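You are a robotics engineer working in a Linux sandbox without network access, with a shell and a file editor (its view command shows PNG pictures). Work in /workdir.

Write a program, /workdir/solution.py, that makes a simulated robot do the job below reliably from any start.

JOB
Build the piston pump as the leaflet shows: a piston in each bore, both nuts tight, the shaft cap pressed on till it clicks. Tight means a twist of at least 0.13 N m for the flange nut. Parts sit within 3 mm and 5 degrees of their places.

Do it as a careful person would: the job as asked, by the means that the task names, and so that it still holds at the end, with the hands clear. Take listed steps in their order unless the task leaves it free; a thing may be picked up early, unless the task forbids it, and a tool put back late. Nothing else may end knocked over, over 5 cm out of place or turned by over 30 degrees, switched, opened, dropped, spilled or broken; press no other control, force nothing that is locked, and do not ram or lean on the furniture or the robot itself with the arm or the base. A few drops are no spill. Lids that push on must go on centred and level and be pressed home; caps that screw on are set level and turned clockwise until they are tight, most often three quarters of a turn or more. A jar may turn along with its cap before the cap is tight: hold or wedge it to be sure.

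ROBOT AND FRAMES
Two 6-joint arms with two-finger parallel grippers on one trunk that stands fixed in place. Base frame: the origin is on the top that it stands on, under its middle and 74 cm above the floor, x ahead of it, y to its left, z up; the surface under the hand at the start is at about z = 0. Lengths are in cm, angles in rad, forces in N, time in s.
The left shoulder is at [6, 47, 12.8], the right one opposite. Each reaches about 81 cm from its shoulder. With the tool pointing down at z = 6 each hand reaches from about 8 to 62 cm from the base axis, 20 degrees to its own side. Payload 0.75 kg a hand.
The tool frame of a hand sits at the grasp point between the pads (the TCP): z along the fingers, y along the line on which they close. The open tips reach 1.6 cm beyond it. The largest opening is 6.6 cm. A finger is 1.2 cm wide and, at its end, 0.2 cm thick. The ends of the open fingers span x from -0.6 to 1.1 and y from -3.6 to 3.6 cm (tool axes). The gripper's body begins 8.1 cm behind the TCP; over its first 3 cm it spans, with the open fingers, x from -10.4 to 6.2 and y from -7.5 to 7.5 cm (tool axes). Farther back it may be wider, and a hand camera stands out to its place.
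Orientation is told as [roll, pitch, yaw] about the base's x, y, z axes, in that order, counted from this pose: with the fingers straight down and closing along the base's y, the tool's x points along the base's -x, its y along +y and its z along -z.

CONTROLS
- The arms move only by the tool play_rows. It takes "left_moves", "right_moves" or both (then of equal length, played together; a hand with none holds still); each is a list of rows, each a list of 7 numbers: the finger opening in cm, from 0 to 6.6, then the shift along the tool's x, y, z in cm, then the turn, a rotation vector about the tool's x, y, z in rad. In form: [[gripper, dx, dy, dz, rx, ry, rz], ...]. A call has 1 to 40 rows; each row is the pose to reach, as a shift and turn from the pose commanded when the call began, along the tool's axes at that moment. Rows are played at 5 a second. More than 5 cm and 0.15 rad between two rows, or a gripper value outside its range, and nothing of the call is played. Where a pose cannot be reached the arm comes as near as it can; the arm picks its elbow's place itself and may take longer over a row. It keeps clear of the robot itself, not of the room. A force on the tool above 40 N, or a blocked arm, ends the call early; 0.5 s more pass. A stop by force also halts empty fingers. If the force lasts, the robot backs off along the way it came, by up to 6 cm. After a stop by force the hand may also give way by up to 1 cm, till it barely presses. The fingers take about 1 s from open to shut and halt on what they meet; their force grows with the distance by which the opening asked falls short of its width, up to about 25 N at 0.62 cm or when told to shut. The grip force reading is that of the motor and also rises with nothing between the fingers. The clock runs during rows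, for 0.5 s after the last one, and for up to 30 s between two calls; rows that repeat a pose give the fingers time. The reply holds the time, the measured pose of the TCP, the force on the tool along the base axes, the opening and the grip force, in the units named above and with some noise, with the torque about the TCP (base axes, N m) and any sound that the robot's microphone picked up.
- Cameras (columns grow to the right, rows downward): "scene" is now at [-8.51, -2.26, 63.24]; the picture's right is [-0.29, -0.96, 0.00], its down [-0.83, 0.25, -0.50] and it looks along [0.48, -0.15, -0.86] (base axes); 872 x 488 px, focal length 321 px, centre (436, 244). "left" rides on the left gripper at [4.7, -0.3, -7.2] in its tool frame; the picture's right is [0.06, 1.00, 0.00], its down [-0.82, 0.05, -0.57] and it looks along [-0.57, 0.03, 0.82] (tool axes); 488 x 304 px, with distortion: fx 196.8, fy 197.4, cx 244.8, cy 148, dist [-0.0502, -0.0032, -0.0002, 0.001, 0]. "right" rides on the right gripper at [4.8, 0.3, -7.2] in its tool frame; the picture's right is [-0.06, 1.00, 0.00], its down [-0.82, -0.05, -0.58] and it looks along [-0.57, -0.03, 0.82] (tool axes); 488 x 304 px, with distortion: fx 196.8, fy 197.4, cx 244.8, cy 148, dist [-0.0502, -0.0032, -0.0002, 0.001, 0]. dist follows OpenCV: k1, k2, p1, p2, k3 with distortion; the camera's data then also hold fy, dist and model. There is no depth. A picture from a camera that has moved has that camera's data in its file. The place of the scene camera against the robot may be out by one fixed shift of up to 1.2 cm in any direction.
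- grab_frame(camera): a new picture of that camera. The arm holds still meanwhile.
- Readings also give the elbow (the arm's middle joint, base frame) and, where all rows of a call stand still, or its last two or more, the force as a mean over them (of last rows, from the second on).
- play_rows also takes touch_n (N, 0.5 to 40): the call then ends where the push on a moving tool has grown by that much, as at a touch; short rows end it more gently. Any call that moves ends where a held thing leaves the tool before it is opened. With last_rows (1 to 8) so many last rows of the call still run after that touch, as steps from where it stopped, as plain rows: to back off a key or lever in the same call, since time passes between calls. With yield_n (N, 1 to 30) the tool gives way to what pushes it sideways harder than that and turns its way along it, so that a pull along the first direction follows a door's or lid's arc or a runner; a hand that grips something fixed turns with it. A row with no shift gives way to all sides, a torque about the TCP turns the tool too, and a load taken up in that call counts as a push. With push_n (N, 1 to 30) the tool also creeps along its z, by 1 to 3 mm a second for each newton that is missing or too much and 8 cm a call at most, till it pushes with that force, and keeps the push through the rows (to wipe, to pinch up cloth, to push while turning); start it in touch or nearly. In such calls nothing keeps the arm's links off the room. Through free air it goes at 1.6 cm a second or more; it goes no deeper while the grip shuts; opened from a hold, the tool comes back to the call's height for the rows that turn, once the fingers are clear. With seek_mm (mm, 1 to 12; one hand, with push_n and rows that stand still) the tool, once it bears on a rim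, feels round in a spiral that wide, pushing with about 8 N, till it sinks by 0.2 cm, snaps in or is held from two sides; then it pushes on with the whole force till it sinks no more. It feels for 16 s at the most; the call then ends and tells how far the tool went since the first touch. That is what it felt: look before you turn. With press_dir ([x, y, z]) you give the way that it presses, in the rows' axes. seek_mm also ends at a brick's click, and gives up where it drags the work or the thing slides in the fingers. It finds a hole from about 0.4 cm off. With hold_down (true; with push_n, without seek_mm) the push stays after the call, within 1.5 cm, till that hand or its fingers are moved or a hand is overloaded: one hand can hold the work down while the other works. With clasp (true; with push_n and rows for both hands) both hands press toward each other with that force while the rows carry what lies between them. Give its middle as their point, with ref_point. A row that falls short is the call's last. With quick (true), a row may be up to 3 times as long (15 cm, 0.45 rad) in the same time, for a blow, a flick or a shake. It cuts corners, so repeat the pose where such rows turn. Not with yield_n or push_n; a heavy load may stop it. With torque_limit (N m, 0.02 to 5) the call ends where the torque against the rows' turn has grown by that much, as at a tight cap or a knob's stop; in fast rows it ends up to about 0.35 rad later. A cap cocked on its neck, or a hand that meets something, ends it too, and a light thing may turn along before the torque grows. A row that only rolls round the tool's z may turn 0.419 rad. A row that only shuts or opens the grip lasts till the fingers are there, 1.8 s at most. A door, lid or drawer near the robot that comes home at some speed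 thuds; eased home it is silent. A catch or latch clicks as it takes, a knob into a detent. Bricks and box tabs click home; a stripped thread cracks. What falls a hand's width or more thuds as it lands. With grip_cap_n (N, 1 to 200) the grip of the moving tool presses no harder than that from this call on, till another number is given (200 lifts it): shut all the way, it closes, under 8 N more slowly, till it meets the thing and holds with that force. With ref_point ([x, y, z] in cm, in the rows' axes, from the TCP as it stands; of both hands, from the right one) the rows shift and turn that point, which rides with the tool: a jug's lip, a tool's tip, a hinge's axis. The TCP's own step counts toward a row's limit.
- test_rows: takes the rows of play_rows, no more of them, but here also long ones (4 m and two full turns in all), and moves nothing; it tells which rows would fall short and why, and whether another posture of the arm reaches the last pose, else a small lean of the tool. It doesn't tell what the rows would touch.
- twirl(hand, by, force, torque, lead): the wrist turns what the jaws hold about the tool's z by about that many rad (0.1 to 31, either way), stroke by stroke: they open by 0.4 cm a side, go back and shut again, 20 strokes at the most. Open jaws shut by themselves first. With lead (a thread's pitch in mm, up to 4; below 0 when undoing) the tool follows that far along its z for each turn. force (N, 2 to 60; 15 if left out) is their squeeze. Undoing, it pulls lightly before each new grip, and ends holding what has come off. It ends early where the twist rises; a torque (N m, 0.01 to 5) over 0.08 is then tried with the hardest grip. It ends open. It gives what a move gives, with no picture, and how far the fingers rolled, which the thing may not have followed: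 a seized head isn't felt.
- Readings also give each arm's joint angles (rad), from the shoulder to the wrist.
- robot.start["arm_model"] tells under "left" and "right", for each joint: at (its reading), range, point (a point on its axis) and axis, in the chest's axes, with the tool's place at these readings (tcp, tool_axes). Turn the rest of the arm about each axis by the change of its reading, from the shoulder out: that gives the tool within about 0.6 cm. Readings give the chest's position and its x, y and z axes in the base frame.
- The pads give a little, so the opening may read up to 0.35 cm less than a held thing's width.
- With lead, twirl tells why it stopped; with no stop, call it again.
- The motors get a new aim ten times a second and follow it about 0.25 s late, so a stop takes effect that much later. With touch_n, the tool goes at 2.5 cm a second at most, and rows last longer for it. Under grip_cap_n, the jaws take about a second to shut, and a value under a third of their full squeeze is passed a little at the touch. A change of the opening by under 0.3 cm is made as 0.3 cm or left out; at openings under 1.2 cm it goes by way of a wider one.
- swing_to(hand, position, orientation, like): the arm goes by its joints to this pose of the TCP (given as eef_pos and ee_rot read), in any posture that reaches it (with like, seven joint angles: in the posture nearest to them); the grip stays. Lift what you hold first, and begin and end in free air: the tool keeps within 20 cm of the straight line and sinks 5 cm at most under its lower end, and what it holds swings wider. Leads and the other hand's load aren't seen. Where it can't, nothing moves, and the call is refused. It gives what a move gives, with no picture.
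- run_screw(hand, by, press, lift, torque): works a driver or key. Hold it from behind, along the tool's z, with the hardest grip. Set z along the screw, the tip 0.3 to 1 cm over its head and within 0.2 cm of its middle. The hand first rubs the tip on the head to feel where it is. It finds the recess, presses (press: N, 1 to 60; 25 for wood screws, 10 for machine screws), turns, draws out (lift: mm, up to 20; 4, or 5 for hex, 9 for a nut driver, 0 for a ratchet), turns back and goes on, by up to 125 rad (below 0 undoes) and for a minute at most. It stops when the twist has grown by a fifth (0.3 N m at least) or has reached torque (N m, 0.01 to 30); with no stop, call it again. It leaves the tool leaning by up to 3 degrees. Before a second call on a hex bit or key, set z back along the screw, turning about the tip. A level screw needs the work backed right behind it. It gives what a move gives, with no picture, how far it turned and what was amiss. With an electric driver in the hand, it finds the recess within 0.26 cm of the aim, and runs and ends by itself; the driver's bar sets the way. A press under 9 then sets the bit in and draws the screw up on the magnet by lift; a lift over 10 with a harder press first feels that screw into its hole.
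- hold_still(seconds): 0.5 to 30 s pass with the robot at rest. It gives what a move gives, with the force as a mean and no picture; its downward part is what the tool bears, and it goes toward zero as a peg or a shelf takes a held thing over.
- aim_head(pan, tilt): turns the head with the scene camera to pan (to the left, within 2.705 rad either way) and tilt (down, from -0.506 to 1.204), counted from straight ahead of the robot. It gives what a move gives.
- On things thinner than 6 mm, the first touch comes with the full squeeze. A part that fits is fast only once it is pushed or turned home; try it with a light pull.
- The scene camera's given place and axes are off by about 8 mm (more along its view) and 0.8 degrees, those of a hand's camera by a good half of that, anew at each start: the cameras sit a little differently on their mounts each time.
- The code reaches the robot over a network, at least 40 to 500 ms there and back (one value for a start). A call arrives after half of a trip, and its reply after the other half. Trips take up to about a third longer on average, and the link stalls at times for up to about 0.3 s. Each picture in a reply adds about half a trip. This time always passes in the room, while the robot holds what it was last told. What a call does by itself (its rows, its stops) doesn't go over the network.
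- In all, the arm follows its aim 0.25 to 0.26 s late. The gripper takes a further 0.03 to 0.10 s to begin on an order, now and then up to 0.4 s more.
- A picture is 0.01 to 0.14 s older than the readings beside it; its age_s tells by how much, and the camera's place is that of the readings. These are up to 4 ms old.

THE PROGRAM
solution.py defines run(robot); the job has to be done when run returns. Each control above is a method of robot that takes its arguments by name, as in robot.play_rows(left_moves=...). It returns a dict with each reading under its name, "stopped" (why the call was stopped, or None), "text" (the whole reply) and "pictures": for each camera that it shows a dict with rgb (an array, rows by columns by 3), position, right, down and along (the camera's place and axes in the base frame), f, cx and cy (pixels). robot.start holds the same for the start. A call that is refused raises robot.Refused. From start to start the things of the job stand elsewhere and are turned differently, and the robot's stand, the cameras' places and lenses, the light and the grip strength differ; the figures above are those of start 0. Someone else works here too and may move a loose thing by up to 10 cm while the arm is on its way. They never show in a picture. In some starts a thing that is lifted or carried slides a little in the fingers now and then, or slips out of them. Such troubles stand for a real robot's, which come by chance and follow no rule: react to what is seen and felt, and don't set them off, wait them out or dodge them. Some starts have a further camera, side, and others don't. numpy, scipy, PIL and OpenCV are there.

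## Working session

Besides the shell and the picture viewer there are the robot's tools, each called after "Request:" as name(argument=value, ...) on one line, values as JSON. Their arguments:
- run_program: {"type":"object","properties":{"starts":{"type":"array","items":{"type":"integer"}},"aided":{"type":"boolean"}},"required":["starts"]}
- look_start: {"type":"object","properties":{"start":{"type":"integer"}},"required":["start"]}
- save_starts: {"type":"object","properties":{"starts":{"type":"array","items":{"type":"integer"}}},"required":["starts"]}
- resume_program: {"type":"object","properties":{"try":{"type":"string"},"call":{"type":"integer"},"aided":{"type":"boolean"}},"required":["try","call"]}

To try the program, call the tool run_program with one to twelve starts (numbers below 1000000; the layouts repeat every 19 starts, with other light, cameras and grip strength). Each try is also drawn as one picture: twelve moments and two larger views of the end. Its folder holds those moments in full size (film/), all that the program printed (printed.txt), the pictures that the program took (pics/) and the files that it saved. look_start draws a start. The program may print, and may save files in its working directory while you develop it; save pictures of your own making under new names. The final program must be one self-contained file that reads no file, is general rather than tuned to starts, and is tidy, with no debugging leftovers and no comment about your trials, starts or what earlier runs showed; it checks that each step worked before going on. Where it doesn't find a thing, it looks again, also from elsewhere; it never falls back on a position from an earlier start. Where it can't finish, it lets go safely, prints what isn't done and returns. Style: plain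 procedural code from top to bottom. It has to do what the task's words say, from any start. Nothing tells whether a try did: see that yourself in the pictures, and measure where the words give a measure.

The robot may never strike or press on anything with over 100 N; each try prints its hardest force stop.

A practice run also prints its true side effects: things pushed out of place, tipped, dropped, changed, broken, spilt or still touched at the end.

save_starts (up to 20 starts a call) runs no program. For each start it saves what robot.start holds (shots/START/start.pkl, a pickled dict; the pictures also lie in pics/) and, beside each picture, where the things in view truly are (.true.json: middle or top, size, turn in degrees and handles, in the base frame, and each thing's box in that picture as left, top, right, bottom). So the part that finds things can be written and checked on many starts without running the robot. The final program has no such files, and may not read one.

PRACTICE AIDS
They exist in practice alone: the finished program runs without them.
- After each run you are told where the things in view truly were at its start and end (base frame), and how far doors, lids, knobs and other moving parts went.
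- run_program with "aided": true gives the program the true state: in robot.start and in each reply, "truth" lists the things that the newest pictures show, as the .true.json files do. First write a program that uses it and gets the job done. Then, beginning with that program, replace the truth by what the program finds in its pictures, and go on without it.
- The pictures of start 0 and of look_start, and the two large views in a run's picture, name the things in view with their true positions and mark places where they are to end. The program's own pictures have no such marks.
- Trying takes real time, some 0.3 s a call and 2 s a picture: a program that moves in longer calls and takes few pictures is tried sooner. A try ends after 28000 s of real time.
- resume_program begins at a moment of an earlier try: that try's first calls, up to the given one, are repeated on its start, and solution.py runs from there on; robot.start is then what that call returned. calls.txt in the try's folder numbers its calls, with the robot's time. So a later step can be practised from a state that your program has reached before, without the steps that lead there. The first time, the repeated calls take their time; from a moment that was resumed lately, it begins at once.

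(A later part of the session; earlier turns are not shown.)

Request:
resume_program(try="008_start0", call=166)

```text
start 0: the program ran to its end; ended at 304 s after 39 calls; force stops 0; side effects: pump piston is still touched; picture: runs/020_start0/film.png
truly, at the start (base frame, cm): valve plate middle [43.1, 32.2, 2.7], turned -99.0 degrees; cylinder barrel middle [9.4, -13.6, 2.5], turned -91.0 degrees; guide collar middle [19.4, -20.8, 1.9], turned -91.0 degrees; retainer plate middle [41.8, 23.8, 2.6], turned -99.0 degrees; piston middle [5.6, 26.7, 3.6], turned -106.0 degrees; piston middle [4.5, 22.9, 3.6], turned -106.0 degrees; piston middle [3.4, 19.0, 3.6], turned -106.0 degrees; piston middle [2.3, 15.2, 3.6], turned -106.0 degrees; piston middle [8.9, 23.7, 3.6], turned -106.0 degrees; piston middle [7.8, 19.9, 3.6], turned -106.0 degrees; piston middle [6.7, 16.0, 3.6], turned -106.0 degrees; drive shaft middle [19.2, -31.8, 6.6], turned -91.0 degrees; thrust plate middle [40.5, 15.4, 2.7], turned -99.0 degrees; shaft bearing middle [19.1, -26.3, 1.8], turned -91.0 degrees; pump housing middle [31.3, -31.8, 4.9], turned -99.0 degrees; flange nut middle [14.6, -20.7, 1.9], turned -91.0 degrees
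truly, at the end (base frame, cm): valve plate middle [23.5, 0.0, 4.3], turned -88.0 degrees; cylinder barrel middle [23.5, 0.0, 7.1], turned -89.0 degrees; guide collar middle [23.4, 0.1, 9.3], turned -89.0 degrees; retainer plate middle [23.5, 0.3, 11.0], turned -113.0 degrees; piston middle [25.2, 1.1, 12.5], turned -84.0 degrees; piston middle [4.5, 22.9, 3.6], turned -106.0 degrees; piston middle [3.4, 19.0, 3.6], turned -106.0 degrees; piston middle [2.3, 15.2, 3.6], turned -106.0 degrees; piston middle [8.9, 23.7, 3.6], turned -106.0 degrees; piston middle [7.8, 19.9, 3.6], turned -106.0 degrees; piston middle [6.7, 16.0, 3.6], turned -106.0 degrees; drive shaft middle [19.2, -31.8, 6.6], turned -91.0 degrees; thrust plate middle [40.5, 15.4, 2.7], turned -99.0 degrees; shaft bearing middle [19.1, -26.3, 1.8], turned -91.0 degrees; pump housing middle [31.3, -31.8, 4.9], turned -99.0 degrees; flange nut middle [14.6, -20.7, 1.9], turned -91.0 degrees
 retainer     0.35/0.69 [-0.005  0.058 -0.007 -0.007 -0.002 -0.   ]
    fit barrel       0.51/0.17 [-0.01  -0.048  0.011  0.005 -0.002  0.   ]
   wanted 3.05 at [-0.036  0.095  3.155 -0.005  0.002  0.003] [-1.9, 3.4, 3.0]
   wanted 2.15 at [ 0.362  0.174  3.043 -0.002 -0.016  0.003] [4.7, -7.9, 17.7]
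   STUCK
  look 190
    fit piston 1     0.28/0.76 [0.041 0.053 0.069 0.009 0.001 0.   ]
    fit base         0.84/0.27 [-0.003  0.007 -0.001  0.001 -0.    -0.   ]
    fit retainer     0.35/0.72 [-0.043 -0.044 -0.02   0.005 -0.001  0.002]
    fit barrel       0.54/0.16 [ 0.002  0.008 -0.005  0.     0.001 -0.   ]
   wanted 2.90 at [-0.038  0.045  3.024 -0.006 -0.     0.003] [4.9, -9.7, 3.2]
   wanted 2.00 at [ 0.257  0.072  2.784 -0.004 -0.017  0.004] [3.1, -6.7, 17.2]
   STUCK
  look 194
    fit piston 1     0.30/0.69 [ 0.044 -0.023  0.053  0.004 -0.001 -0.001]
    fit base         0.80/0.27 [-0.019  0.005 -0.006  0.001 -0.     0.   ]
    fit retainer     0.25/0.64 [-0.04   0.006 -0.008 -0.003 -0.008  0.001]
    fit barrel       0.49/0.16 [ 0.015  0.02  -0.003 -0.001  0.002  0.   ]
   wanted 2.13 at [ 0.228  0.062  2.788 -0.002 -0.009  0.003] [2.7, -5.0, 16.3]
   STUCK
  look 197
    fit piston 1     0.27/0.74 [ 0.103 -0.045  0.075 -0.004 -0.    -0.001]
    fit base         0.83/0.26 [ 0.017 -0.     0.008  0.    -0.001 -0.001]
    fit retainer     0.25/0.67 [-0.003  0.064 -0.01  -0.002  0.001  0.   ]
    fit barrel       0.57/0.16 [ 0.002 -0.015  0.004  0.001  0.001  0.   ]
   wanted 2.59 at [ 0.015  0.024  2.791 -0.007  0.002  0.004] [1.9, -4.4, 10.5]
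   wanted 1.69 at [ 0.219  0.117  2.726 -0.002 -0.018 -0.   ] [3.6, -6.7, 18.9]
   STUCK
  look 201
    fit piston 1     0.25/0.74 [-0.013  0.051  0.033  0.003  0.005  0.001]
    fit base         0.78/0.27 [-0.007  0.018 -0.016  0.002  0.    -0.   ]
    fit retainer     0.26/0.71 [-0.002  0.018  0.012 -0.004 -0.002  0.002]
    fit barrel       0.50/0.16 [ 0.008 -0.003 -0.002  0.     0.001  0.   ]
   wanted 2.95 at [ 0.006 -0.294  3.205 -0.004 -0.005  0.002] [4.4, -9.2, 3.8]
   wanted 2.05 at [ 0.408 -0.148  3.022  0.002 -0.022  0.003] [3.7, -6.1, 17.5]
   STUCK
  look 205
    fit piston 1     0.30/0.74 [ 0.079  0.008  0.105 -0.002  0.001  0.   ]
    fit base         0.81/0.26 [-0.023 -0.016 -0.009  0.    -0.    -0.001]
    fit retainer     0.29/0.74 [-0.051  0.024  0.    -0.002 -0.006 -0.001]
    fit barrel       0.52/0.15 [-0.005  0.    -0.003  0.001 -0.001 -0.   ]
== checkpoint piston 1 call 205 t 302.9 cpu 2
```

```bash
cd /workdir; ls runs | tail -5; cat runs/020_start0/printed.txt | head -120; ls runs/020_start0
```

```text
016_start0
017_start0
018_start0
019_start0
020_start0
MOVE piston 1 left cost 0.50 tilt 0.00
  travel 167 miss [ 0.02   0.143 -0.057] lead [ -7 -22   4   1  -1  -2] [0.0, -5.0, 0.7]
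  look 168
    fit piston rack  0.66/0.78 [ 0.106  0.06   0.07   0.001 -0.002  0.   ]
    fit piston 1     0.67/0.84 [ 0.022 -0.001 -0.036  0.001  0.     0.002]
    dive 169 [-1.3 -1.8  0.2] rot [ 1.  1. -1.] n 1 trim [-7. -5.  3. -1.  2. -6.] rise [  0. -49. -45.  -0.  95.   0.]
  look 170
    fit left fingers 0.75/1.00 [-0.001 -0.001  0.001 -0.    -0.    -0.   ]
    fit piston rack  0.68/0.73 [ 0.002 -0.006  0.012 -0.    -0.    -0.   ]
    fit piston 1     0.69/0.85 [ 0.001  0.007 -0.025  0.001 -0.     0.   ]
    dive 171 [ 0.2  0.5 -0.2] rot [3. 1. 3.] n 2 trim [-5. -3.  2. -2.  3. -5.] rise [  0. -49. -45.  -0.  95.   0.]
  grip 172 0 -> width 1.43 force 24.6 dq [ 0  0  1  0 -1  0] [-0.2, 0.9, 10.7]
  look 174
    fit piston 1     0.59/0.95 [ 0.055  0.084 -0.02   0.022 -0.008  0.   ]
== checkpoint piston 1 taken call 174 t 254.2 cpu 1
  travel 175 miss [ 0.009 -0.126 -0.08 ] lead [  2  -2 -22  -2   7   0] [-4.8, 9.7, -4.3]
  look 176
    fit piston 1     0.64/0.93 [ 0.026  0.015  0.004  0.002 -0.    -0.   ]
    fit base         0.87/0.26 [-0.023 -0.019 -0.039  0.001  0.001 -0.   ]
    fit retainer     0.88/0.91 [-0.031 -0.028  0.017  0.002 -0.004  0.001]
    fit barrel       0.46/0.16 [-0.008 -0.022  0.002  0.003 -0.002 -0.   ]
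    dive 177 [-1.5 -2.7 -1.5] rot [ 8.  5. -1.] n 1 trim [-5.  4. -1. -1.  7. -4.] rise [  0. -21. -39.  -0.  39.  -1.]
    dive 178 [0.6 1.  0.3] rot [-0.  1. -3.] n 2 trim [-4.  5. -4. -2.  8. -2.] rise [  0. -21. -39.  -0.  39.  -1.]
    dive 179 [-0.1  0.2  0.8] rot [-3.  2.  1.] n 3 trim [-3.  4. -4. -3.  8. -1.] rise [  0. -21. -39.  -0.  39.  -1.]
  look 180
    fit piston 1     0.57/0.93 [-0.033 -0.012 -0.027 -0.002  0.007  0.   ]
    fit base         0.83/0.26 [ 0.028  0.024 -0.026  0.    -0.001 -0.001]
    fit retainer     0.86/0.77 [-0.011  0.002  0.024  0.001 -0.003  0.001]
    fit barrel       0.66/0.13 [ 0.002  0.011  0.002  0.    -0.    -0.   ]
    dive 181 [-0.2 -0.4  1.7] rot [-4. -1.  0.] n 3 trim [-3.  4. -4. -3.  8. -1.] rise [  0. -21. -39.  -0.  39.  -1.]
   depth 0.33 [-0.041  0.006  0.17 ]
  look 182
    fit retainer     0.58/0.74 [ 0.014  0.015  0.1   -0.003 -0.024  0.014]
   retainer merit 0.58 lean 0.034
    fit retainer     0.58/0.74 [ 0.014  0.015  0.1   -0.003 -0.024  0.014]
   wanted 3.04 at [-0.007  0.131  3.166  0.     0.004  0.001] [2.7, -3.3, 6.1]
   wanted 2.14 at [ 0.279  0.17   3.037  0.003 -0.015  0.003] [3.4, -6.7, 18.1]
   STUCK
  look 186
    fit piston 1     0.60/0.88 [-0.018  0.025  0.031  0.007  0.002 -0.   ]
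    fit base         0.81/0.27 [-0.057 -0.006 -0.081  0.     0.001 -0.001]
    fit retainer     0.35/0.69 [-0.005  0.058 -0.007 -0.007 -0.002 -0.   ]
    fit barrel       0.51/0.17 [-0.01  -0.048  0.011  0.005 -0.002  0.   ]
   wanted 3.05 at [-0.036  0.095  3.155 -0.005  0.002  0.003] [-1.9, 3.4, 3.0]
   wanted 2.15 at [ 0.362  0.174  3.043 -0.002 -0.016  0.003] [4.7, -7.9, 17.7]
   STUCK
  look 190
    fit piston 1     0.28/0.76 [0.041 0.053 0.069 0.009 0.001 0.   ]
    fit base         0.84/0.27 [-0.003  0.007 -0.001  0.001 -0.    -0.   ]
    fit retainer     0.35/0.72 [-0.043 -0.044 -0.02   0.005 -0.001  0.002]
    fit barrel       0.54/0.16 [ 0.002  0.008 -0.005  0.     0.001 -0.   ]
   wanted 2.90 at [-0.038  0.045  3.024 -0.006 -0.     0.003] [4.9, -9.7, 3.2]
   wanted 2.00 at [ 0.257  0.072  2.784 -0.004 -0.017  0.004] [3.1, -6.7, 17.2]
   STUCK
  look 194
    fit piston 1     0.30/0.69 [ 0.044 -0.023  0.053  0.004 -0.001 -0.001]
    fit base         0.80/0.27 [-0.019  0.005 -0.006  0.001 -0.     0.   ]
    fit retainer     0.25/0.64 [-0.04   0.006 -0.008 -0.003 -0.008  0.001]
    fit barrel       0.49/0.16 [ 0.015  0.02  -0.003 -0.001  0.002  0.   ]
   wanted 2.13 at [ 0.228  0.062  2.788 -0.002 -0.009  0.003] [2.7, -5.0, 16.3]
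   STUCK
  look 197
    fit piston 1     0.27/0.74 [ 0.103 -0.045  0.075 -0.004 -0.    -0.001]
    fit base         0.83/0.26 [ 0.017 -0.     0.008  0.    -0.001 -0.001]
    fit retainer     0.25/0.67 [-0.003  0.064 -0.01  -0.002  0.001  0.   ]
    fit barrel       0.57/0.16 [ 0.002 -0.015  0.004  0.001  0.001  0.   ]
   wanted 2.59 at [ 0.015  0.024  2.791 -0.007  0.002  0.004] [1.9, -4.4, 10.5]
   wanted 1.69 at [ 0.219  0.117  2.726 -0.002 -0.018 -0.   ] [3.6, -6.7, 18.9]
   STUCK
  look 201
    fit piston 1     0.25/0.74 [-0.013  0.051  0.033  0.003  0.005  0.001]
    fit base         0.78/0.27 [-0.007  0.018 -0.016  0.002  0.    -0.   ]
    fit retainer     0.26/0.71 [-0.002  0.018  0.012 -0.004 -0.002  0.002]
    fit barrel       0.50/0.16 [ 0.008 -0.003 -0.002  0.     0.001  0.   ]
   wanted 2.95 at [ 0.006 -0.294  3.205 -0.004 -0.005  0.002] [4.4, -9.2, 3.8]
   wanted 2.05 at [ 0.408 -0.148  3.022  0.002 -0.022  0.003] [3.7, -6.1, 17.5]
   STUCK
  look 205
    fit piston 1     0.30/0.74 [ 0.079  0.008  0.105 -0.002  0.001  0.   ]
    fit base         0.81/0.26 [-0.023 -0.016 -0.009  0.    -0.    -0.001]
    fit retainer     0.29/0.74 [-0.051  0.024  0.    -0.002 -0.006 -0.001]
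    fit barrel       0.52/0.15 [-0.005  0.    -0.003  0.001 -0.001 -0.   ]
== checkpoint piston 1 call 205 t 302.9 cpu 2
calls.txt
ck.pkl
film
film.png
log.pkl
o168.jpg
o170.jpg
o174.jpg
o176.jpg
o180.jpg
o182.jpg
o186.jpg
o190.jpg
o194.jpg
o197.jpg
o201.jpg
o205.jpg
pics
printed.txt
solution.py
```

```bash
cd /workdir/dev; wc -l src/*.py harness.py; cat src/a_geometry.py src/b_arm.py
```

```text
  192 src/a_geometry.py
  279 src/b_arm.py
  203 src/c_vision.py
  177 src/d_find.py
  183 src/e_plan.py
   30 src/f_search.py
  156 src/g_work.py
   72 harness.py
 1292 total
"""Assembles the piston pump with two arms and their hand cameras.

Every thing has an edge model. Fitting these models to the pictures feeds one Kalman filter, which holds the poses
of the things together with the errors of the arms and cameras. Lengths are in cm, angles in rad.
"""
import cv2
import numpy as np
from scipy.spatial.transform import Rotation

HANDS = ('left', 'right')
ARMS = {}
BODIES = {}
STATE = {}
TURN = 2 * np.pi
inv = np.linalg.inv
norm = np.linalg.norm


# ---------------------------------------------------------------- poses

def frame(position=(0, 0, 0), rotation=(0, 0, 0)):
    pose = np.eye(4)
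    pose[:3, :3] = cv2.Rodrigues(np.array(rotation, float))[0]
    pose[:3, 3] = position
    return pose


def upright(x=0.0, y=0.0, z=0.0, yaw=0.0):
    return frame((x, y, z), (0, 0, yaw))


def raised(pose, height):
    return upright(z=height) @ pose


def twist(pose):
    return np.r_[pose[:3, 3], Rotation.from_matrix(pose[:3, :3]).as_rotvec()]


def adjoint(pose):
    turn = pose[:3, :3]
    return np.block([[turn, np.cross(pose[:3, 3], turn.T).T], [np.zeros((3, 3)), turn]])


def moved(pose, points):
    return points @ pose[:3, :3].T + pose[:3, 3]


def yaw_of(pose):
    return np.arctan2(pose[1, 0], pose[0, 0])


def lean_of(pose):
    return np.arccos(np.clip(pose[2, 2], -1, 1))


def wrapped(angle, period=TURN):
    return (angle + period / 2) % period - period / 2


def polar(radius, angle):
    return radius * np.cos(angle), radius * np.sin(angle)


# ---------------------------------------------------------------- shapes
# A shape is a list of pieces: ('edge', points with tangents), ('wall', an upright cylinder whose outline depends
# on the view) and ('solid', the faces of a convex volume, which hides edges and is kept clear of).

FACES = 22


def ring(radius, z, x=0.0, y=0.0, start=0.0, end=TURN):
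    count = int(np.clip(radius * (end - start) / 0.3, 6, 44))
    angle = start + (end - start) * (np.arange(count) + 0.5) / count
    cos, sin = np.cos(angle), np.sin(angle)
    return [('edge', np.c_[x + radius * cos, y + radius * sin, z + 0 * cos, -sin, cos, 0 * cos])]


def line(first, last, spacing=0.6):
    first, span = np.array(first, float), np.subtract(last, first)
    count = int(np.clip(norm(span) / spacing, 3, 28))
    share = (np.arange(count)[:, None] + 0.5) / count
    return [('edge', np.c_[first + share * span, np.tile(span / norm(span), (count, 1))])]


def outline(corners, z):
    return [piece for k in range(len(corners)) for piece in line((*corners[k - 1], z), (*corners[k], z))]


def solid(faces):
    faces = np.array(faces, float)
    return [('solid', np.resize(faces / norm(faces[:, :3], axis=1, keepdims=True), (FACES, 4)))]


def prism(angles, reaches, bottom, top, x=0.0, y=0.0):
    cos, sin = np.cos(angles), np.sin(angles)
    return solid([*np.c_[cos, sin, 0 * cos, reaches + x * cos + y * sin], (0, 0, 1, top), (0, 0, -1, -bottom)])


def cuboid(length, width, bottom, top, x=0.0, y=0.0):
    return prism(np.arange(4) * TURN / 4, np.array([length, width, length, width]) / 2, bottom, top, x, y)


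def block(length, width, bottom, top, x=0.0, y=0.0):
    corners = [(x + a * length / 2, y + b * width / 2) for a, b in ((-1, -1), (1, -1), (1, 1), (-1, 1))]
    return outline(corners, top) + cuboid(length, width, bottom, top, x, y)


def rod(radius, bottom, top, x=0.0, y=0.0):
    return [('wall', (x, y, radius, bottom, top))] + prism(np.arange(20) * TURN / 20, radius * 0.99, bottom, top, x, y)


def disc(radius, bottom, top, x=0.0, y=0.0):
    return rod(radius, bottom, top, x, y) + ring(radius, top, x, y) + ring(radius, bottom, x, y)


def seven_holes(radius, z):
    return [piece for k in range(7) for piece in ring(radius, z, *polar(BORE_CIRCLE, k * TURN / 7))]


def flange(bottom, top):
    bend = np.arccos((4.0 - 1.6) / STUD)
    pieces = []
    for z in (bottom, top):
        for side, base in ((1, 0.0), (-1, np.pi)):
            pieces += ring(1.6, z, side * STUD, 0, base - bend, base + bend)
            pieces += ring(4.0, z, 0, 0, base + bend, base + np.pi - bend)
            for flank in (base + bend, base - bend):
                x, y = polar(1.6, flank)
                pieces += line((*polar(4.0, flank), z), (side * STUD + x, y, z))
    half = np.array([-bend, -0.8, -0.4, 0, 0.4, 0.8, bend, 1.45, 1.69])
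    angles = np.r_[half, half + np.pi]
    return pieces + prism(angles, np.maximum(4.0, STUD * np.abs(np.cos(angles)) + 1.6) - 0.03, bottom, top)


def fingers(opening):
    pieces = []
    for side in (1, -1):
        y = opening / 2
        pieces += line((0.915, side * (y + 0.299), 1.4), (1.505, side * (y + 1.616), -1.6), 0.22)
        pieces += line((0.0, side * (y - 0.009), 1.628), (0.75, side * (y + 0.007), 1.66), 0.15)
        pieces += line((-0.195, side * (y + 0.019), 1.4), (-2.318, side * (y + 0.605), -4.4), 0.22)
        pieces += solid([(0, 0, 1, 1.6), (0, 0, -1, 7.0), (1, 0, 0.197, 1.17), (-1, 0, 0.366, 0.69),
                         (0, -side, -0.101, -y - 0.18), (0, side, 0.439, y + 0.89)])
        pieces += cuboid(2.6, 2.5, -7.0, -2.6, 1.3, side * (y + 1.7))
    return pieces


STUD = 6.8
BORE_CIRCLE = 2.1
PISTON_SOCKETS = [(-6, -2), (-2, -2), (2, -2), (6, -2), (-4, 2), (0, 2), (4, 2)]
SHAPES = {
    'base': block(22, 12, 0, 1.2) + flange(1.2, 4.0) + rod(0.79, 4.0, 5.5) + ring(0.66, 5.6)
    + [piece for x in (-1, 1) for piece in rod(0.49, 4.0, 6.9, x * STUD) + ring(0.41, 7.0, x * STUD)
       + cuboid(1.5, 2.0, 1.2, 2.8, x * 2.1, -4.2) + ring(0.75, 1.3, x * 10, 5) + ring(0.75, 1.3, x * 10, -5)],
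    'plate rack': block(25, 8, 0, 1.2),
    'piston rack': block(17, 8.4, 0, 1.2) + [piece for at in PISTON_SOCKETS for piece in block(2.4, 2.4, 1.2, 3, *at)],
    'shaft rack': block(16, 9, 0, 1.2) + block(3.2, 3.2, 1.2, 4, 5.5, 2.2),
    'valve plate': disc(2.88, 0, 0.6) + ring(0.91, 0.6)
    + [piece for r in (1.83, 2.36) for a in (0, np.pi) for piece in ring(r, 0.6, start=a + 0.5, end=a + 2.6)],
    'barrel': disc(2.88, 0, 3.97) + rod(1.0, 4, 5) + ring(1.0, 5) + ring(0.87, 5) + seven_holes(0.6, 3.97),
    'collar': disc(1.49, 0, 0.9) + rod(1.25, 0.9, 1.4) + ring(1.25, 1.4) + ring(1.09, 1.4),
    'retainer': disc(2.88, 0, 0.4) + ring(1.325, 0.4) + seven_holes(0.61, 0.4),
    'piston': disc(0.79, 4.35, 4.7) + rod(0.54, 0.1, 4.35) + ring(0.5, 0.05),
    'shaft': rod(0.79, 0.1, 10.7) + ring(0.72, 10.78) + ring(0.75, 0.05),
    'thrust plate': disc(2.88, 0, 0.6) + ring(0.91, 0.6),
    'bearing': disc(1.74, 0, 1.1) + ring(0.87, 1.1) + ring(1.12, 1.1) + ring(1.43, 1.1),
    'housing': flange(0, 1.2) + disc(3.58, 1.2, 7.8) + disc(2.39, 7.8, 9.8) + ring(0.95, 9.8)
    + ring(0.54, 1.2, STUD) + ring(0.54, 1.2, -STUD),
    'nut': rod(1.09, 0, 0.2) + ring(1.09, 0.2) + ring(0.5, 1.4) + prism(np.arange(6) * TURN / 6 + TURN / 12, 0.84, 0, 1.4)
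    + outline([polar(0.98, k * TURN / 6) for k in range(6)], 1.4),
    'cap': disc(1.09, 0, 1.9),
    'leaflet': [piece for x in (-21, 21) for piece in line((x, 0, 0), (x, 15.3, 26.4), 1.5)]
    + line((-21, 0, 0.1), (21, 0, 0.1), 1.5) + line((-21, 15.3, 26.4), (21, 15.3, 26.4), 1.5)
    + solid([(1, 0, 0, 21), (-1, 0, 0, 21), (0, 0, -1, 0), (0, 0, 1, 26.5), (0, -26.4, 15.3, 0), (0, 26.5, 3.7, 511)]),
}
RACKS = {
    'plate rack': {'valve plate': (-8.5, 0, 2.4), 'retainer': (0, 0, 2.4), 'thrust plate': (8.5, 0, 2.4)},
    'piston rack': {f'piston {k + 1}': (*at, 1.2) for k, at in enumerate(PISTON_SOCKETS)},
    'shaft rack': {'collar': (-5.5, 2.2, 1.2), 'bearing': (0, 2.0, 1.2), 'shaft': (5.5, 2.2, 1.2),
                   'nut 1': (-5.5, -2.6, 1.2), 'nut 2': (-0.5, -2.6, 1.2), 'cap': (4.5, -2.8, 1.2)},
}


def kind_of(name):
    return name.rstrip(' 1234567')


def pieces_of(shape, kind):
    return [data for sort, data in shape if sort == kind]


# ---------------------------------------------------------------- arm geometry

LOWEST = np.array([-2.95, -1.70, 0.10, -2.95, 0.15, -2.92])
HIGHEST = np.array([2.95, 1.17, 3.00, 2.95, 2.15, 2.92])
POINTING_DOWN = np.diag([-1.0, 1.0, -1.0, 1.0])


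def about_y(angle):
    cos, sin = np.cos(angle), np.sin(angle)
    return np.array([[cos, 0, sin], [0, 1, 0], [-sin, 0, cos]])


def about_z(angle):
    cos, sin = np.cos(angle), np.sin(angle)
    return np.array([[cos, -sin, 0], [sin, cos, 0], [0, 0, 1]])


def links(hand, q):
    """The tool's pose at these joint angles, with a point on each joint's axis and the axes."""
    upper = about_z(q[0]) @ about_y(q[1])
    fore = upper @ about_y(q[2]) @ about_z(q[3])
    tool = np.eye(4)
    tool[:3, :3] = fore @ about_y(q[4]) @ about_z(q[5])
    shoulder = ARMS[hand]['shoulder']
    elbow = shoulder + upper @ (6, 0, 30)
    wrist = elbow + 30 * fore[:, 2]
    tool[:3, 3] = wrist + 20 * tool[:3, 2]
    return (tool, np.array([shoulder, shoulder, elbow, wrist, wrist, wrist]),
            np.array([(0, 0, 1), upper[:, 1], upper[:, 1], fore[:, 2], fore[:, 1], tool[:3, 2]]))


def joints_for(hand, tool):
    wrist = tool[:3, 3] - 20 * tool[:3, 2] - ARMS[hand]['shoulder']
    upper, crank = np.hypot(6, 30), np.arctan2(6, 30)
    bend = np.arccos(np.clip((wrist @ wrist - upper ** 2 - 900) / (60 * upper), -1, 1))
    waist = np.arctan2(wrist[1], wrist[0])
    rise = np.arctan2(np.hypot(*wrist[:2]), wrist[2]) - np.arctan2(30 * np.sin(bend), upper + 30 * np.cos(bend))
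    rest = (about_z(waist) @ about_y(rise + bend)).T @ tool[:3, :3]
    return np.array([waist, rise - crank, bend + crank, np.arctan2(rest[1, 2], rest[0, 2]),
                     np.arccos(np.clip(rest[2, 2], -1, 1)), np.arctan2(rest[2, 1], -rest[2, 0])])


def in_range(q, margin=0.0):
    return bool(np.all(q > LOWEST + margin) and np.all(q < HIGHEST - margin) and q[2] > 0.45 + margin)


def error_terms(q):
    """How the eight error parameters (six offsets, and the sag of shoulder and elbow) show in the joints."""
    terms = np.eye(6, 8)
    terms[2, 7] = np.sin(q[1] + q[2]) - 0.8
    terms[1, 6] = np.sin(q[1] + 0.2) + 0.6 * terms[2, 7] - 0.4
    return terms


def true_tool(hand, q):
    """Where the tool truly is when the motors read q."""
    arm = ARMS[hand]
    tool = links(hand, q + error_terms(q) @ arm['errors'][:8])[0]
    return frame(arm['errors'][8:11]) @ tool @ frame(arm['errors'][11:14], arm['errors'][14:])


def motor_angles(hand, tool):
    """What the motors must read for the tool to be truly at this pose."""
    errors = ARMS[hand]['errors']
    q = joints_for(hand, frame(-errors[8:11]) @ tool @ inv(frame(errors[11:14], errors[14:])))
    return q - error_terms(q) @ errors[:8]


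def tool_pose(position, heading, tilt=0.0):
    """The tool at a position, its camera looking along the heading, its fingers tilted that way from straight down."""
    return upright(*position, heading) @ frame(rotation=(0, -tilt, 0)) @ POINTING_DOWN


def bearing_from(hand, point):
    shoulder = ARMS[hand]['shoulder']
    return np.arctan2(point[1] - shoulder[1], point[0] - shoulder[0])


def range_from(hand, point):
    return norm(point[:2] - ARMS[hand]['shoulder'][:2])


# ---------------------------------------------------------------- the filter

SLOT = 6
DRIFT = np.array([0.06, 0.06, 0.06, 0.003, 0.003, 0.003])
ARM_DOUBT = np.r_[0.015, 0.015, 0.015, 0.03, 0.03, 0.03, 0.008, 0.008, 0.6, 0.6, 0.6, DRIFT]
MOUNT_DOUBT = (0.3, 0.3, 0.55, 0.006, 0.006, 0.006)
MOUNTS = {'left': frame((4.76, -0.28, -7.15), (-0.4898, -0.4619, 1.4594)),
          'right': frame((4.76, 0.29, -7.15), (-0.4686, -0.4981, 1.5740))}


def new_slot(size):
    used = len(STATE['cov'])
    STATE['cov'] = np.pad(STATE['cov'], (0, size))
    return slice(used, used + size)


def forget(slot, doubt):
    STATE['cov'][slot, :] = 0
    STATE['cov'][:, slot] = 0
    STATE['cov'][slot, slot] = np.diag(np.square(doubt))


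def loosen(name, doubt, about=np.eye(4)):
    """Adds doubt to a body's pose, given in a frame that is placed relative to the body."""
    slot, spread = BODIES[name]['slot'], adjoint(about) * doubt
    STATE['cov'][slot, slot] += spread @ spread.T


def place_body(name, parent, pose, doubt):
    """Enters a body, or enters it anew, at a pose relative to its parent: another body, a hand or the room (None)."""
    slot = BODIES[name]['slot'] if name in BODIES else STATE['spare'].pop() if STATE['spare'] else new_slot(SLOT)
    BODIES[name] = {'parent': parent, 'pose': pose, 'slot': slot}
    forget(slot, doubt)


def pose_of(name):
    if name is None:
        return np.eye(4)
    if name in ARMS:
        return true_tool(name, ARMS[name]['q'])
    return pose_of(BODIES[name]['parent']) @ BODIES[name]['pose']


def sensitivity(name):
    """How a body's pose in the room changes with the filter's state."""
    if name is None:
        return np.zeros((6, len(STATE['cov'])))
    if name in BODIES:
        result = sensitivity(BODIES[name]['parent'])
        result[:, BODIES[name]['slot']] += adjoint(pose_of(name))
        return result
    arm = ARMS[name]
    terms = error_terms(arm['q'])
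    _, points, axes = links(name, arm['q'] + terms @ arm['errors'][:8])
    result = sensitivity(None)
    result[:, arm['slot']] = np.c_[np.c_[np.cross(points, axes), axes].T @ terms, np.eye(6, 3), adjoint(pose_of(name))]
    return result


def relative(name, other):
    """A body's pose as seen from another, how that changes with the state, and its covariance."""
    pose = pose_of(name)
    change = adjoint(inv(pose)) @ (sensitivity(name) - sensitivity(other))
    return inv(pose_of(other)) @ pose, change, change @ STATE['cov'] @ change.T + 1e-9 * np.eye(6)


def take_in(name, other, pose, cov):
    """Updates the filter with a better pose and covariance of one body relative to another."""
    _, change, prior = relative(name, other)
    gain = STATE['cov'] @ change.T @ inv(prior)
    for _ in range(3):
        step = gain @ twist(inv(pose_of(name)) @ pose_of(other) @ pose)
        for arm in ARMS.values():
            arm['errors'] = arm['errors'] + step[arm['slot']]
        for body in BODIES.values():
            body['pose'] = body['pose'] @ frame(step[body['slot']][:3], step[body['slot']][3:])
    result = STATE['cov'] - gain @ (prior - cov) @ gain.T
    STATE['cov'] = (result + result.T) / 2


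def let_drift(hand, keep):
    """The part of an arm's error that its model does not explain fades and is renewed as the arm moves."""
    arm = ARMS[hand]
    slot = slice(arm['slot'].stop - SLOT, arm['slot'].stop)
    arm['errors'][-SLOT:] *= keep
    STATE['cov'][slot, :] *= keep
    STATE['cov'][:, slot] *= keep
    STATE['cov'][slot, slot] += np.diag((1 - keep ** 2) * DRIFT ** 2)


def read_tool(reply, hand):
    turn = Rotation.from_euler('xyz', reply[hand + '_ee_rot']).as_rotvec()
    return frame(reply[hand + '_eef_pos'], turn) @ POINTING_DOWN


def note(reply):
    for hand, arm in ARMS.items():
        q = joints_for(hand, read_tool(reply, hand))
        let_drift(hand, np.exp(-0.002 - norm(q - arm['q']) / 0.5))
        arm['q'], arm['width'] = q, reply[hand + '_width']
    return reply


def begin(robot):
    start = robot.start
    STATE.update(robot=robot, cov=np.zeros((0, 0)), spare=[])
    for hand in HANDS:
        arm = ARMS[hand] = {'shoulder': np.round(np.add(start['chest position'], start['arm_model'][hand]['point'][1]), 1),
                            'errors': np.zeros(len(ARM_DOUBT)), 'slot': new_slot(len(ARM_DOUBT)), 'trims': {},
                            'width': start[hand + '_width'], 'opening': OPEN, 'held': None}
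        tool = read_tool(start, hand)
        arm['q'] = arm['command'] = joints_for(hand, tool)
        arm['camera shift'] = start['pictures'][hand]['position'] - (tool @ MOUNTS[hand])[:3, 3]
        forget(arm['slot'], ARM_DOUBT)
        place_body(hand + ' camera', hand, MOUNTS[hand], MOUNT_DOUBT)
        place_body(hand + ' fingers', hand, np.eye(4), np.full(6, 1e-4))


# ---------------------------------------------------------------- moving

OPEN = 6.6
# How far a command has to lead its joint to lower or to raise the angle, and how that grows with the arm's reach.
LEAD = np.array([[-4, -32, -14, -4, -5, -4], [4, -2, 1, 4, 6, 4]]) / 1000
LEAD_PER_CM = np.array([[0, -0.85, 0, 0, 0, 0], [0, -0.4, 0, 0, 0, 0]]) / 1000
ROWS_PER_CALL = 28


def send(hand, commands, **options):
    """Plays joint commands as rows, with the opening last asked for."""
    arm = ARMS[hand]
    while True:
        batch, commands = commands[:ROWS_PER_CALL], commands[ROWS_PER_CALL:]
        back = inv(links(hand, arm['command'])[0])
        rows = [[float(arm['opening']), *twist(back @ links(hand, q)[0]).tolist()] for q in batch]
        reply = note(STATE['robot'].play_rows(**{hand + '_moves': rows}, **options))
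        arm['command'] = arm['q'] if reply['stopped'] else batch[-1]
        if reply['stopped'] or not len(commands):
            return reply


def leads(hand, q):
    """The leads that lower, hold and raise each joint's angle in this posture."""
    lower, higher = LEAD + LEAD_PER_CM * (range_from(hand, links(hand, q)[1][3]) - 35)
    return np.array([lower, (lower + higher) / 2, higher])


def follow(hand, path, trim=0.0, onward=False, **options):
    """Runs through joint angles, with each command leading its joint by what friction takes in that direction."""
    arm = ARMS[hand]
    rest, way = (arm['rest'], arm['way']) if onward else (arm['q'], np.ones(6, int))
    commands = []
    for q in path:
        going = np.abs(q - rest) > 0.0008
        way, rest = np.where(going, 2 * (q > rest), way), np.where(going, q, rest)
        commands.append(q + leads(hand, q)[way, np.arange(6)] + trim)
    arm['rest'], arm['way'] = rest, way
    return send(hand, commands, **options)


def timed(hand, path, speed):
    """Resamples a dense joint path into rows of at most that many cm, easing in and out."""
    tools = [links(hand, q)[0] for q in path]
    steps = np.array([twist(inv(a) @ b) for a, b in zip(tools, tools[1:])])
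    lengths = np.maximum(norm(steps[:, :3], axis=1) / speed, norm(steps[:, 3:], axis=1) / 0.095)
    along = np.r_[0, np.cumsum(lengths + 1e-9)]
    count = int(np.ceil(along[-1] + min(1.4, along[-1] * 0.7)))
    pace = np.minimum(1, 0.45 * np.minimum(np.arange(count) + 1, np.arange(count, 0, -1)))
    marks = np.cumsum(pace) / pace.sum() * along[-1]
    return np.array([np.interp(marks, along, column) for column in np.transpose(path)]).T


def straight(hand, first, last):
    """Joint angles along a straight line between two true poses of the tool."""
    change = twist(inv(first) @ last)
    count = 2 + int(max(norm(change[:3]), norm(change[3:]) * 15))
    return [motor_angles(hand, first @ frame(change[:3] * k, change[3:] * k)) for k in np.linspace(0, 1, count)]


def slide(hand, tool, speed=2.0):
    return follow(hand, timed(hand, straight(hand, pose_of(hand), tool), speed))


def set_grip(hand, opening, **options):
    ARMS[hand]['opening'] = opening
    return send(hand, [ARMS[hand]['command']] * 3, **options)


def swing(hand, tool):
    """A move by the robot's own planner, after which the commanded pose is known exactly."""
    arm = ARMS[hand]
    q = motor_angles(hand, tool)
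    goal = links(hand, q)[0] @ POINTING_DOWN
    note(STATE['robot'].swing_to(hand=hand, position=goal[:3, 3].tolist(),
                                 orientation=Rotation.from_matrix(goal[:3, :3]).as_euler('xyz').tolist()))
    arm['command'] = q
```

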